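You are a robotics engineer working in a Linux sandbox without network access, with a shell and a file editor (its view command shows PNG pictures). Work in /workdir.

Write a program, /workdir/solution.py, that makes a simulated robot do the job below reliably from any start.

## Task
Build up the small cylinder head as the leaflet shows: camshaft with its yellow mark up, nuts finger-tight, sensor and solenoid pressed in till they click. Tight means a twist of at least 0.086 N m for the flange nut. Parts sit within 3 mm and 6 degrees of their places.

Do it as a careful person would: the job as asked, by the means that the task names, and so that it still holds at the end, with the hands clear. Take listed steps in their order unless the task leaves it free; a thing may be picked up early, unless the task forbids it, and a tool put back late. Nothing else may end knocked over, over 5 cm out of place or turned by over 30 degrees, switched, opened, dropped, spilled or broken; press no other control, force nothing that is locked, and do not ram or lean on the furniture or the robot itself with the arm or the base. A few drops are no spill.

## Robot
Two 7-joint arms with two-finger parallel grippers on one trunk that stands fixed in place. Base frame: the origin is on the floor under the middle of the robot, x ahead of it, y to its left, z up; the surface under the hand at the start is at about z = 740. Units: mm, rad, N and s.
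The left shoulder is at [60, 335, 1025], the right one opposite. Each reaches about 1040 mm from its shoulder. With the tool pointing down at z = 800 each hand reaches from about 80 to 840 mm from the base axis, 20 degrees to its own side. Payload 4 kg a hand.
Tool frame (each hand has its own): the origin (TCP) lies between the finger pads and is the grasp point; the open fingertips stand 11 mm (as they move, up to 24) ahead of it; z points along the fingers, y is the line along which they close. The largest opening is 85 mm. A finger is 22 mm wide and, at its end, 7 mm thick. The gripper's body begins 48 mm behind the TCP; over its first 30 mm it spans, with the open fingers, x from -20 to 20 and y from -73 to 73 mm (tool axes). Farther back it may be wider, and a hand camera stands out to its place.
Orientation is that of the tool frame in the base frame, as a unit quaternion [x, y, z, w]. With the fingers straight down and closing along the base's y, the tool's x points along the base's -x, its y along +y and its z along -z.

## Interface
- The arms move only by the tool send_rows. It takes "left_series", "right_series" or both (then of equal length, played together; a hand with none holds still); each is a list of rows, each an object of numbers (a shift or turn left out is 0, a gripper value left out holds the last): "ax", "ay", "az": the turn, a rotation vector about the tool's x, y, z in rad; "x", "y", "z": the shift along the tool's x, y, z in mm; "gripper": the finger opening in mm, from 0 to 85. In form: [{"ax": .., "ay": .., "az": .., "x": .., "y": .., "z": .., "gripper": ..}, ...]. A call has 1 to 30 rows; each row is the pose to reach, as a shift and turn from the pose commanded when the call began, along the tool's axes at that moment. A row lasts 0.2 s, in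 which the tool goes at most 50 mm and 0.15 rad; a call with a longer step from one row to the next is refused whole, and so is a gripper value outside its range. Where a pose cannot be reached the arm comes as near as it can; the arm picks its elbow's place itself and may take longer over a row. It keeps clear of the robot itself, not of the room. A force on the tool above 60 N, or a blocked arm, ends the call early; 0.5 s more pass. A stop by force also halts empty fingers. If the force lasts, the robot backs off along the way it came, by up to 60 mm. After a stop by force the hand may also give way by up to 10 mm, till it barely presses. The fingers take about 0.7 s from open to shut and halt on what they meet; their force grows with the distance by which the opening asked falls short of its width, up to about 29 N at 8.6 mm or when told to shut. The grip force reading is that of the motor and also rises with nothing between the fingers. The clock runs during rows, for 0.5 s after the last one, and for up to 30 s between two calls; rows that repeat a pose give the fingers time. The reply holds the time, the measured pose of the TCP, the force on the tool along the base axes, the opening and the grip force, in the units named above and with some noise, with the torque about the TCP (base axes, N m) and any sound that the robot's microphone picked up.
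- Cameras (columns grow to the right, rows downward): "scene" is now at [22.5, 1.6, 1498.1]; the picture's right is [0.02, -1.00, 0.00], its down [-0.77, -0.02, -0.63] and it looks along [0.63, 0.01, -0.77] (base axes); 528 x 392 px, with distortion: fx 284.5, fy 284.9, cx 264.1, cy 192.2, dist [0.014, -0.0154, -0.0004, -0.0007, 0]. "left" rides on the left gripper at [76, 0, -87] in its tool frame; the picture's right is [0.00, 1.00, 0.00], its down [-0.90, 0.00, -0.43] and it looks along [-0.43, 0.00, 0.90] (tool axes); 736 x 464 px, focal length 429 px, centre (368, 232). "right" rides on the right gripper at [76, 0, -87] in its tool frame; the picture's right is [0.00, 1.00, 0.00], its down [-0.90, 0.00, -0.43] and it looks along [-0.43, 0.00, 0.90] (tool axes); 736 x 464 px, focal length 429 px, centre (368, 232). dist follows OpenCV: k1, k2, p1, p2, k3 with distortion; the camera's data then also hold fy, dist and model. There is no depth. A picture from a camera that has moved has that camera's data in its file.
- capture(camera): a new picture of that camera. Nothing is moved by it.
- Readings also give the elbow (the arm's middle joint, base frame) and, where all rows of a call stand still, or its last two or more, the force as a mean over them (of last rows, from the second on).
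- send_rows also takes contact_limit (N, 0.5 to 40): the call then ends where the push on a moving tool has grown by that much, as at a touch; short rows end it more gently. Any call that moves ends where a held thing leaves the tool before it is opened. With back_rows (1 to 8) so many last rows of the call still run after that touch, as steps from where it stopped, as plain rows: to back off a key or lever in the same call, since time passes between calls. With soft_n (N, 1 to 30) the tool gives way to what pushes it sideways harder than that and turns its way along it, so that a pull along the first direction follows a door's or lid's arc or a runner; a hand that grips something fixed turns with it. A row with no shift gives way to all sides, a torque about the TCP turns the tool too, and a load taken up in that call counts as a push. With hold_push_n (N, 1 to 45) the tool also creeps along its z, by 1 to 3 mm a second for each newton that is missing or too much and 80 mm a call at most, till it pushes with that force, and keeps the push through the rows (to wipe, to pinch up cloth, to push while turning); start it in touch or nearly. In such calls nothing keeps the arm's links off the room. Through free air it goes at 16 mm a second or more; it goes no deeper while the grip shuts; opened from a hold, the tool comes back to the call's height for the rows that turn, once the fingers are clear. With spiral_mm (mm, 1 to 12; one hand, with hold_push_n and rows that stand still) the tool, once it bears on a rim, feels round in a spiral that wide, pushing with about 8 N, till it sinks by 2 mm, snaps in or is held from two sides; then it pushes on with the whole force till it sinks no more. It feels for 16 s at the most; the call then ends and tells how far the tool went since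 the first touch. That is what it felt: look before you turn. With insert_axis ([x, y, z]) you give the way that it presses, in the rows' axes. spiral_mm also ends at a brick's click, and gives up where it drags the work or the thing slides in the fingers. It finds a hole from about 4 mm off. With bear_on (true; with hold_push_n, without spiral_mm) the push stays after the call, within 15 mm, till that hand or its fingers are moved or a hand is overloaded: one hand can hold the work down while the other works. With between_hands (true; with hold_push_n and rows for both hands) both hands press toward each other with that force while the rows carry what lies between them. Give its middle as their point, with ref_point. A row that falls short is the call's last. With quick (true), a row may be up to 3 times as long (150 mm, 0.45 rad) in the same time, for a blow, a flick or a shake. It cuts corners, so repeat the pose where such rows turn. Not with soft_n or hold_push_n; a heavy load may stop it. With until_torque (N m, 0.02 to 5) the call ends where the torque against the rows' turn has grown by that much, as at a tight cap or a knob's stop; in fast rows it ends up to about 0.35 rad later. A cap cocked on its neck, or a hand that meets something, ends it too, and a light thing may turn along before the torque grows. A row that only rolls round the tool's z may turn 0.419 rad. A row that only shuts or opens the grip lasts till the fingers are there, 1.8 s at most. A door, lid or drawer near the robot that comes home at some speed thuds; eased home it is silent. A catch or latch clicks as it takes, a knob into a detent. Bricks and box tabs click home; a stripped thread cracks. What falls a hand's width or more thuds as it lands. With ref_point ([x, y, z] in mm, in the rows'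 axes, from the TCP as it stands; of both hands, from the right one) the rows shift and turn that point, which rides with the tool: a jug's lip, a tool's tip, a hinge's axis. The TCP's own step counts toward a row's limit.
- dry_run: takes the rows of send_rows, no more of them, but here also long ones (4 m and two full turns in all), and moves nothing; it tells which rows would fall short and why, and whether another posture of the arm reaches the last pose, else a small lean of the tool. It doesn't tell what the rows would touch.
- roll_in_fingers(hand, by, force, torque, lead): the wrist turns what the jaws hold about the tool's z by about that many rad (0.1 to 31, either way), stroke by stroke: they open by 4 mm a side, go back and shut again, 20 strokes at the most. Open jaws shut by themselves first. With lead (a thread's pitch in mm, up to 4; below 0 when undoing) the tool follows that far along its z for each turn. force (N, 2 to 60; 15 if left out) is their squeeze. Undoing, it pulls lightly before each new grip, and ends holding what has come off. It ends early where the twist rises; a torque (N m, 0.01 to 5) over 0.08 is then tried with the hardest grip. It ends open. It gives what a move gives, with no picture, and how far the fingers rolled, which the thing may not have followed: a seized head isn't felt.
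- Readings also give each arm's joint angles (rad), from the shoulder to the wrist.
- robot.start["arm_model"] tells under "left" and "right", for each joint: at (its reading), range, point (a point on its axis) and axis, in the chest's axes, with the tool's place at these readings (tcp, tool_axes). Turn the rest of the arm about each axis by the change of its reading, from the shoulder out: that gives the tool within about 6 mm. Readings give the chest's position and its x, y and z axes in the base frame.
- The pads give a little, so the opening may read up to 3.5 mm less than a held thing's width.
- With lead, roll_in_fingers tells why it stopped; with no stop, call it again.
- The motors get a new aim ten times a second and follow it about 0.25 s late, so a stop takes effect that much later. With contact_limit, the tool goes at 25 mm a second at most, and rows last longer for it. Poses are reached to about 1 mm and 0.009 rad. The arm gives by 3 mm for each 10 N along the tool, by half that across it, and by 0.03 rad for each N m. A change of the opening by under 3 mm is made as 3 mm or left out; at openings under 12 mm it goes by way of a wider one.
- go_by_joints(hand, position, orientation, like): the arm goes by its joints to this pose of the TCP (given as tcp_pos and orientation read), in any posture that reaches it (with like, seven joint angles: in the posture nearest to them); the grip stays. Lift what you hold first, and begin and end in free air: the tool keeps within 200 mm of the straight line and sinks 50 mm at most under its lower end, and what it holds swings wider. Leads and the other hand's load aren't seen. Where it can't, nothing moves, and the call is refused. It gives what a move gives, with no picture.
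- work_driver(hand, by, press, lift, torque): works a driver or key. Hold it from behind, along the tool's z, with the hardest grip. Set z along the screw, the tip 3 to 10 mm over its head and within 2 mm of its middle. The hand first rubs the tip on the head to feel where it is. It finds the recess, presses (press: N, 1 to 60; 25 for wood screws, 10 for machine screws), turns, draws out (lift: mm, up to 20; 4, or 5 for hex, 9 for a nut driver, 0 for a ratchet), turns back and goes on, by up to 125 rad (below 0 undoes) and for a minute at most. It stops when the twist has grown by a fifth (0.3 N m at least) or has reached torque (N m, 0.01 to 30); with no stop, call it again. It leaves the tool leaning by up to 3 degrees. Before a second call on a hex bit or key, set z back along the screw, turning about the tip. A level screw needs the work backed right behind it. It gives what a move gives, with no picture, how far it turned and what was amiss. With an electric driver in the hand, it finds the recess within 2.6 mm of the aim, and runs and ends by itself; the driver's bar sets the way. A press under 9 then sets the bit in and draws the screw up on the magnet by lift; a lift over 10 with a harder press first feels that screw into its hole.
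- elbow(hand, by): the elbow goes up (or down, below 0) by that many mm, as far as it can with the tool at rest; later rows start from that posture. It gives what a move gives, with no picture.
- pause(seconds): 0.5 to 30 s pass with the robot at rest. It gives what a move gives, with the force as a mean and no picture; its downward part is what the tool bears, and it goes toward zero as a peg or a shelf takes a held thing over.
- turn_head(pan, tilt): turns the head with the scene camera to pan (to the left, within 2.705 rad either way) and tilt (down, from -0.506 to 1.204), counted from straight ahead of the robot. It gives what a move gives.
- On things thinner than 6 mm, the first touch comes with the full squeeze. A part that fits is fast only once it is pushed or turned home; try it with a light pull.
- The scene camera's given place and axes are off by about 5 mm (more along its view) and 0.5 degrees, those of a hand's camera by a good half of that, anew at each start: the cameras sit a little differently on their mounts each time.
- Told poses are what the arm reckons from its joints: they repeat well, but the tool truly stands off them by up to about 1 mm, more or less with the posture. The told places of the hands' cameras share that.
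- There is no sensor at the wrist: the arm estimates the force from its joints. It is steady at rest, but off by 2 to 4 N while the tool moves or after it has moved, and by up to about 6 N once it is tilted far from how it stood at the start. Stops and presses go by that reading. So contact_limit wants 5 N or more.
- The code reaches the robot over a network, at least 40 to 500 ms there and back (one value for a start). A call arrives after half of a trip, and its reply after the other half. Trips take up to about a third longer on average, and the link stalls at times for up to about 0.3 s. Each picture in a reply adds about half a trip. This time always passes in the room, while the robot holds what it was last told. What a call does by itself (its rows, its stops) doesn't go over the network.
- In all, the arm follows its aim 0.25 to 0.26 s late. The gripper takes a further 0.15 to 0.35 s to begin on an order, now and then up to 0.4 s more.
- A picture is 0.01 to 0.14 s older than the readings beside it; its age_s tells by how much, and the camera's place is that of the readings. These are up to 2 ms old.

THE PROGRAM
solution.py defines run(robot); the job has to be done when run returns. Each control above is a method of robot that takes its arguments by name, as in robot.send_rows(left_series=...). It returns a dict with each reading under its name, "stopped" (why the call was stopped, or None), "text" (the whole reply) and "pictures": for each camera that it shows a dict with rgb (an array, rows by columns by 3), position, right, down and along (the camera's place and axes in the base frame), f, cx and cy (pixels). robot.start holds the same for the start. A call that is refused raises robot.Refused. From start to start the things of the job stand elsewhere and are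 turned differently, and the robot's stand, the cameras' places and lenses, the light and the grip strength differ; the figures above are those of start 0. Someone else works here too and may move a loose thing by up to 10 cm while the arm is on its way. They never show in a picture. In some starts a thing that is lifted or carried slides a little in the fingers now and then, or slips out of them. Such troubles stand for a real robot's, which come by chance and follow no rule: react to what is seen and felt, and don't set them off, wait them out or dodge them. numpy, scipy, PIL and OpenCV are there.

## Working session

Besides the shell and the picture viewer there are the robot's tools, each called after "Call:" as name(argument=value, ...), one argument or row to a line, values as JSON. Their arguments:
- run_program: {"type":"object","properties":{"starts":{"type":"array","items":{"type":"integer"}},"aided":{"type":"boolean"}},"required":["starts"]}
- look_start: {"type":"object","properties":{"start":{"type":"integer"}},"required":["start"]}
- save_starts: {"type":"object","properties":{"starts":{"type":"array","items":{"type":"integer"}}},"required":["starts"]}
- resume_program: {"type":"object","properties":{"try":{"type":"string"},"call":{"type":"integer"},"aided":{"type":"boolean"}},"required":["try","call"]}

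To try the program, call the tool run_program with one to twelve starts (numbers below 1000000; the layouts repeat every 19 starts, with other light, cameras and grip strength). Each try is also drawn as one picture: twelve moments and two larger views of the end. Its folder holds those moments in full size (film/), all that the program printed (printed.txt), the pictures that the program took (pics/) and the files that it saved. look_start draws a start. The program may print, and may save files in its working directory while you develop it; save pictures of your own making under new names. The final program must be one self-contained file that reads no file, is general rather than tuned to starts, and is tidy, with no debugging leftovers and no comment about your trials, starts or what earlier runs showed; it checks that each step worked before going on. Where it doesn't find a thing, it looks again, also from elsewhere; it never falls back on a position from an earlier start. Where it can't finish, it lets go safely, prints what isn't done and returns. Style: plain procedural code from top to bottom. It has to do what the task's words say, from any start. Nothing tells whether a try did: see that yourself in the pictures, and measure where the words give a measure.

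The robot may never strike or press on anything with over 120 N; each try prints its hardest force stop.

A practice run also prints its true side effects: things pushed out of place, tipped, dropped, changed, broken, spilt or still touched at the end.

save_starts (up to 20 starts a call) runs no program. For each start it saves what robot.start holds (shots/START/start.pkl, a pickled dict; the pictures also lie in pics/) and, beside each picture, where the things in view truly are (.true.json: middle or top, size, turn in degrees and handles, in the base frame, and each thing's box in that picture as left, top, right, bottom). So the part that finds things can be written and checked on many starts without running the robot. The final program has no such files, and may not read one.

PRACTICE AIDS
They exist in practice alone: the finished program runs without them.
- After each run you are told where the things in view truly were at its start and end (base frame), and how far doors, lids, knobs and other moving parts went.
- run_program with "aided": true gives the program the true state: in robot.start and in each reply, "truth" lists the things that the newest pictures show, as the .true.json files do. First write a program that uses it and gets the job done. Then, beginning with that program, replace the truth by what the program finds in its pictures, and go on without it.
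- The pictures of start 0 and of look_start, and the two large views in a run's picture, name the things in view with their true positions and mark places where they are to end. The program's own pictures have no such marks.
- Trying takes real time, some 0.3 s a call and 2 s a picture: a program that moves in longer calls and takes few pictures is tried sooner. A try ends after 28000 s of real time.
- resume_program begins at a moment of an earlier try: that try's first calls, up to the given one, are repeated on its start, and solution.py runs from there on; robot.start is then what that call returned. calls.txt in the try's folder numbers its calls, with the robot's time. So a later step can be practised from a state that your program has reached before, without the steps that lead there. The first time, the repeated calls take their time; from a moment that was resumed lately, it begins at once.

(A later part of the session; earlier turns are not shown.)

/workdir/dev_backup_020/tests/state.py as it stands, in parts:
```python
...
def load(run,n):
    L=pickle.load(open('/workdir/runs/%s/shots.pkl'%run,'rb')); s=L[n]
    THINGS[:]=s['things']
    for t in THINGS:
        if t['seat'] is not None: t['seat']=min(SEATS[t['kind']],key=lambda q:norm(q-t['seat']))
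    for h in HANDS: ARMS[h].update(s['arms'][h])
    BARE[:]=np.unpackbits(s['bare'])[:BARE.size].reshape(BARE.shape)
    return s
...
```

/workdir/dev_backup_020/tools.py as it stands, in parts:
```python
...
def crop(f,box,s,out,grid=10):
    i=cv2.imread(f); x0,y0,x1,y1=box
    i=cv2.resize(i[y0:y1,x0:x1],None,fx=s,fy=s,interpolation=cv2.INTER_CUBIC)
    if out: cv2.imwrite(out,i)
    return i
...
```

View /tmp/a3.png

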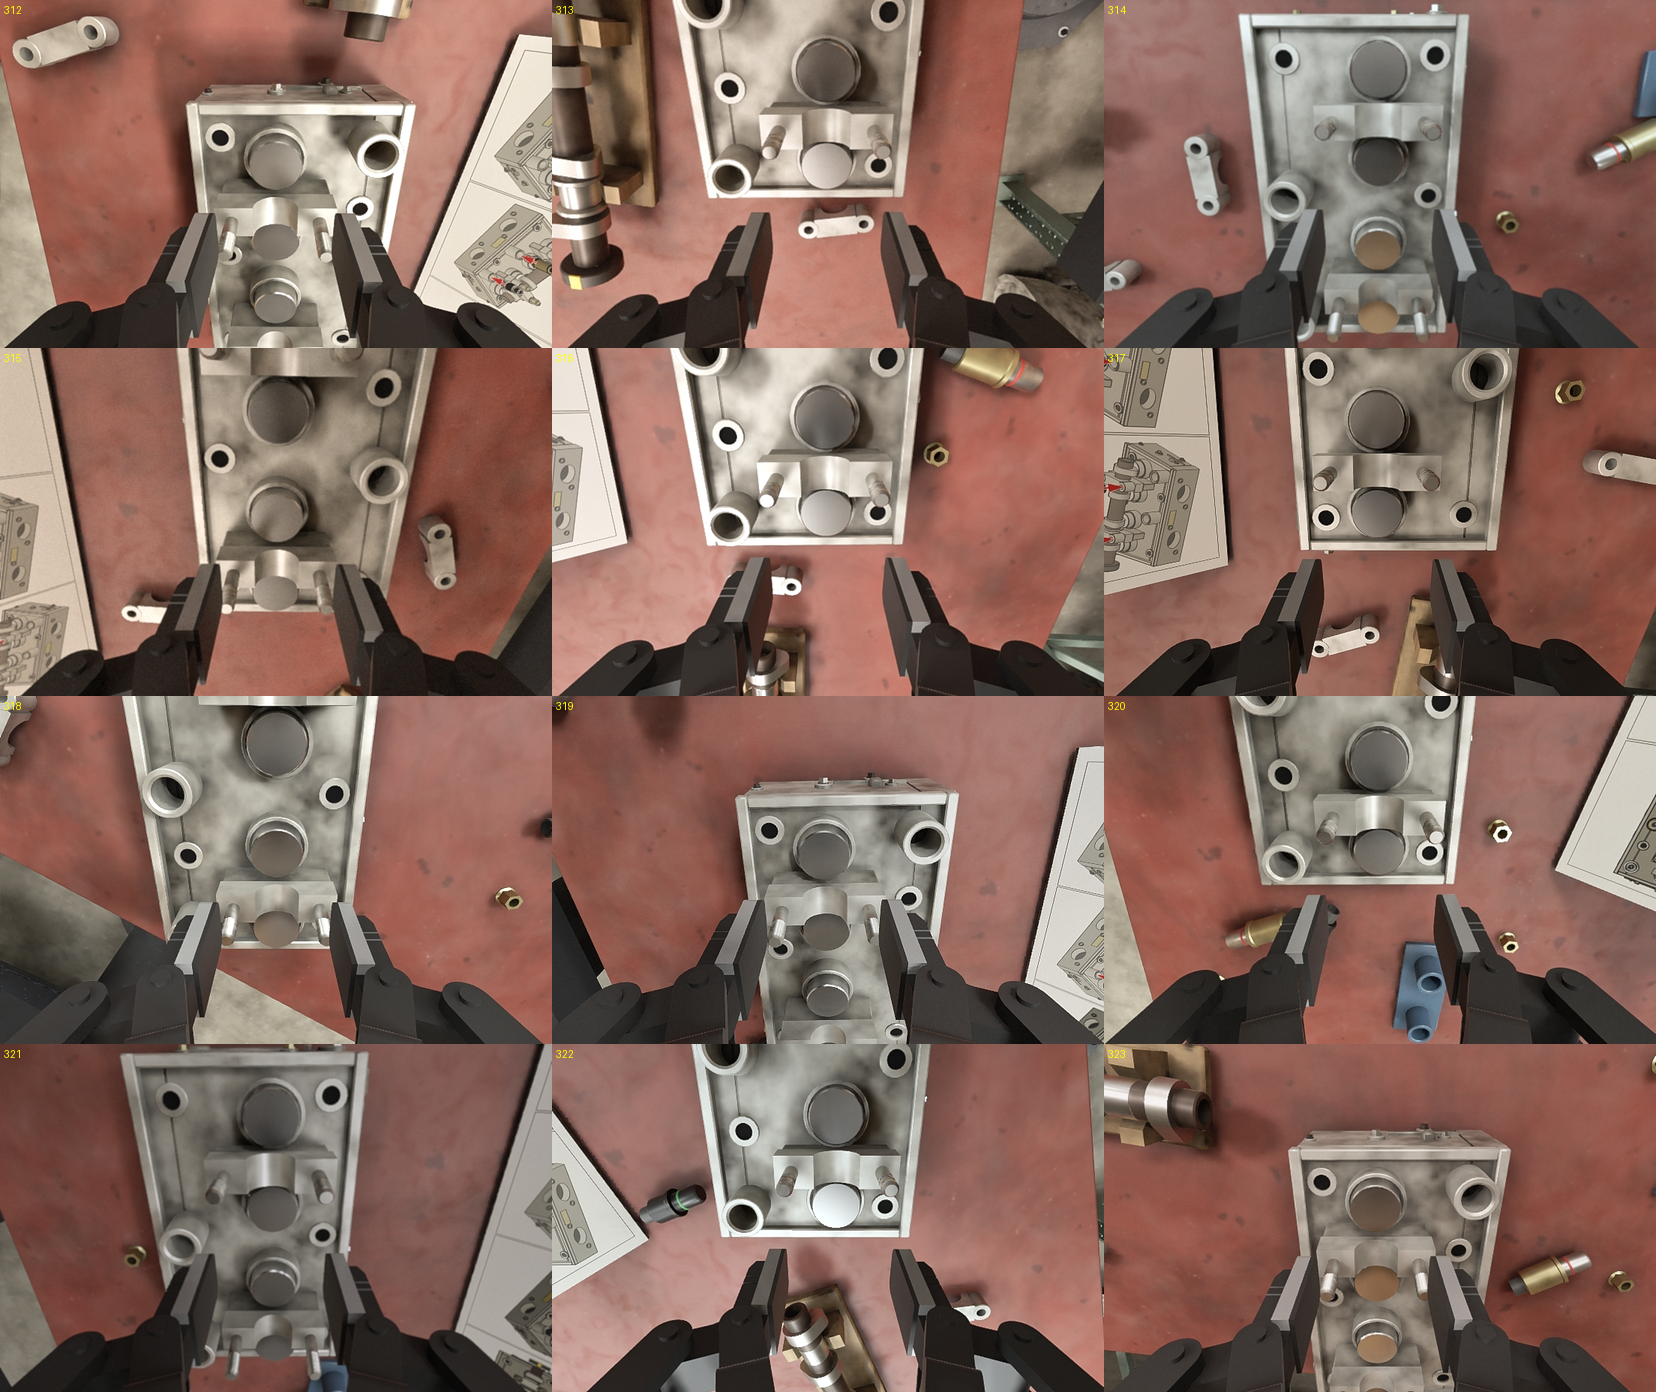

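```bash
cd /workdir/dev; cat > sheet3.py <<'P'
import sys,glob,json,numpy as np
from PIL import Image,ImageDraw
H={312:(628,49,111,582,309),315:(495.5,-17,-80,405,339),317:(604.5,-36,-76,504,231),318:(607.5,158,-135,694,450),323:(582,38,1,730,272)}
want=[(312,(-81,14,82)),(315,(81,14,82)),(317,(81,14,82)),(318,(-81,14,82)),(323,(-81,14,82)),(315,(55,38,125)),(315,(55,-10,125)),(317,(55,38,125))]
W=Image.new('RGB',(4*300,600))
for i,(s,q) in enumerate(want):
    h=H[s]; a=np.radians(h[2]); P=np.array([h[0]+q[0]*np.cos(a)-q[1]*np.sin(a),h[1]+q[0]*np.sin(a)+q[1]*np.cos(a),740+q[2]]); last=None
    for f in sorted(glob.glob('/workdir/runs/021_start%d/pics/*.png'%s),key=lambda f:int(f.split('/')[-1].split('_')[0]))[3:]:
        j=json.load(open(f[:-3]+'json')); p,al,d,r=(np.array(j[k]) for k in('position','along','down','right'))
        z=0.9033*al-0.4289*d; x=-0.4289*al-0.9033*d; tcp=p-76*x+87*z
        if q[2]<100 and tcp[2]<900 and np.linalg.norm((tcp+85*z)[:2]-h[3:])<35: break
        D=(P-p)@al; u,v=368+429*(P-p)@r/D,232+429*(P-p)@d/D
        if 60<D<330 and 50<u<690 and 40<v<(440 if abs(u-368)<40 else 270): last=f,u,v,429*32/D
    f,u,v,k=last; m=Image.open(f).convert('RGB').crop((u-k,v-k,u+k,v+k)).resize((300,300),Image.LANCZOS); ImageDraw.Draw(m).text((4,4),'%d %s'%(s,q),fill='yellow'); W.paste(m,(300*(i%4),300*(i//4)))
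W.save('/tmp/a3.png')
P
python3 sheet3.py; cmp /workdir/solution.py /workdir/runs/021_start317/solution.py && echo same; grep -c "" /workdir/runs/021_*/printed.txt; grep -h -i "thud\|crack\|twist" /workdir/runs/021_*/calls.txt | head -3; sed -n 250,256p /workdir/runs/021_start317/calls.txt
```

```text
same
/workdir/runs/021_start312/printed.txt:1
/workdir/runs/021_start313/printed.txt:3
/workdir/runs/021_start314/printed.txt:1
/workdir/runs/021_start315/printed.txt:1
/workdir/runs/021_start316/printed.txt:1
/workdir/runs/021_start317/printed.txt:1
/workdir/runs/021_start318/printed.txt:1
/workdir/runs/021_start319/printed.txt:3
/workdir/runs/021_start320/printed.txt:1
/workdir/runs/021_start321/printed.txt:1
/workdir/runs/021_start322/printed.txt:1
/workdir/runs/021_start323/printed.txt:3
250 499.0 s send_rows
251 500.2 s send_rows
252 506.5 s send_rows
253 507.9 s send_rows
254 510.0 s send_rows
255 510.2 s capture
256 511.7 s send_rows
```

View /tmp/a3.png

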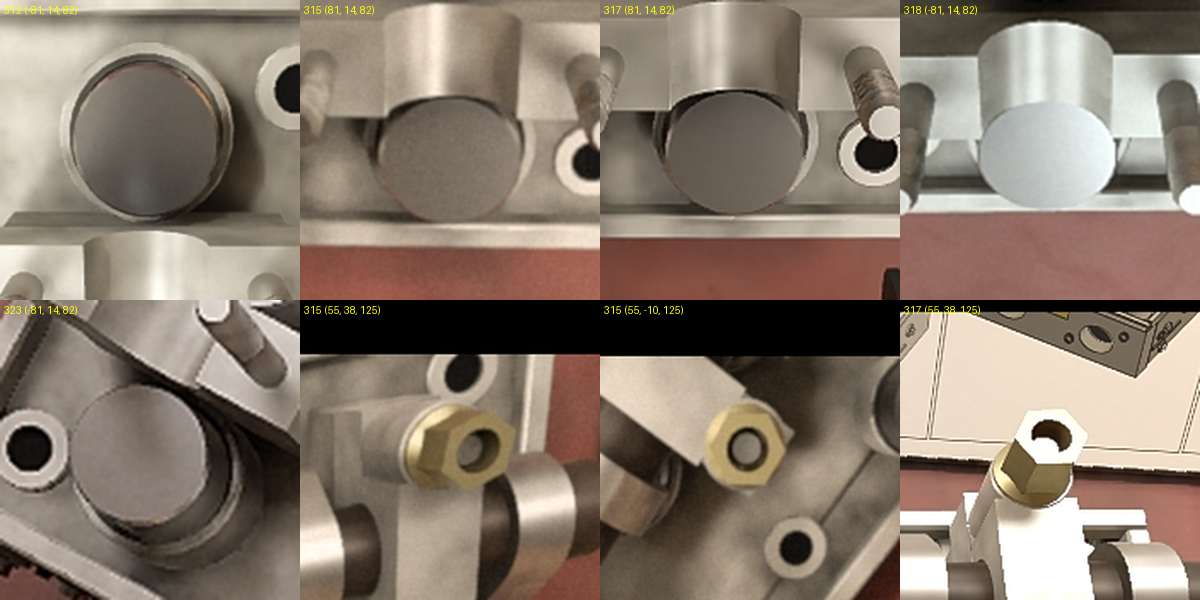

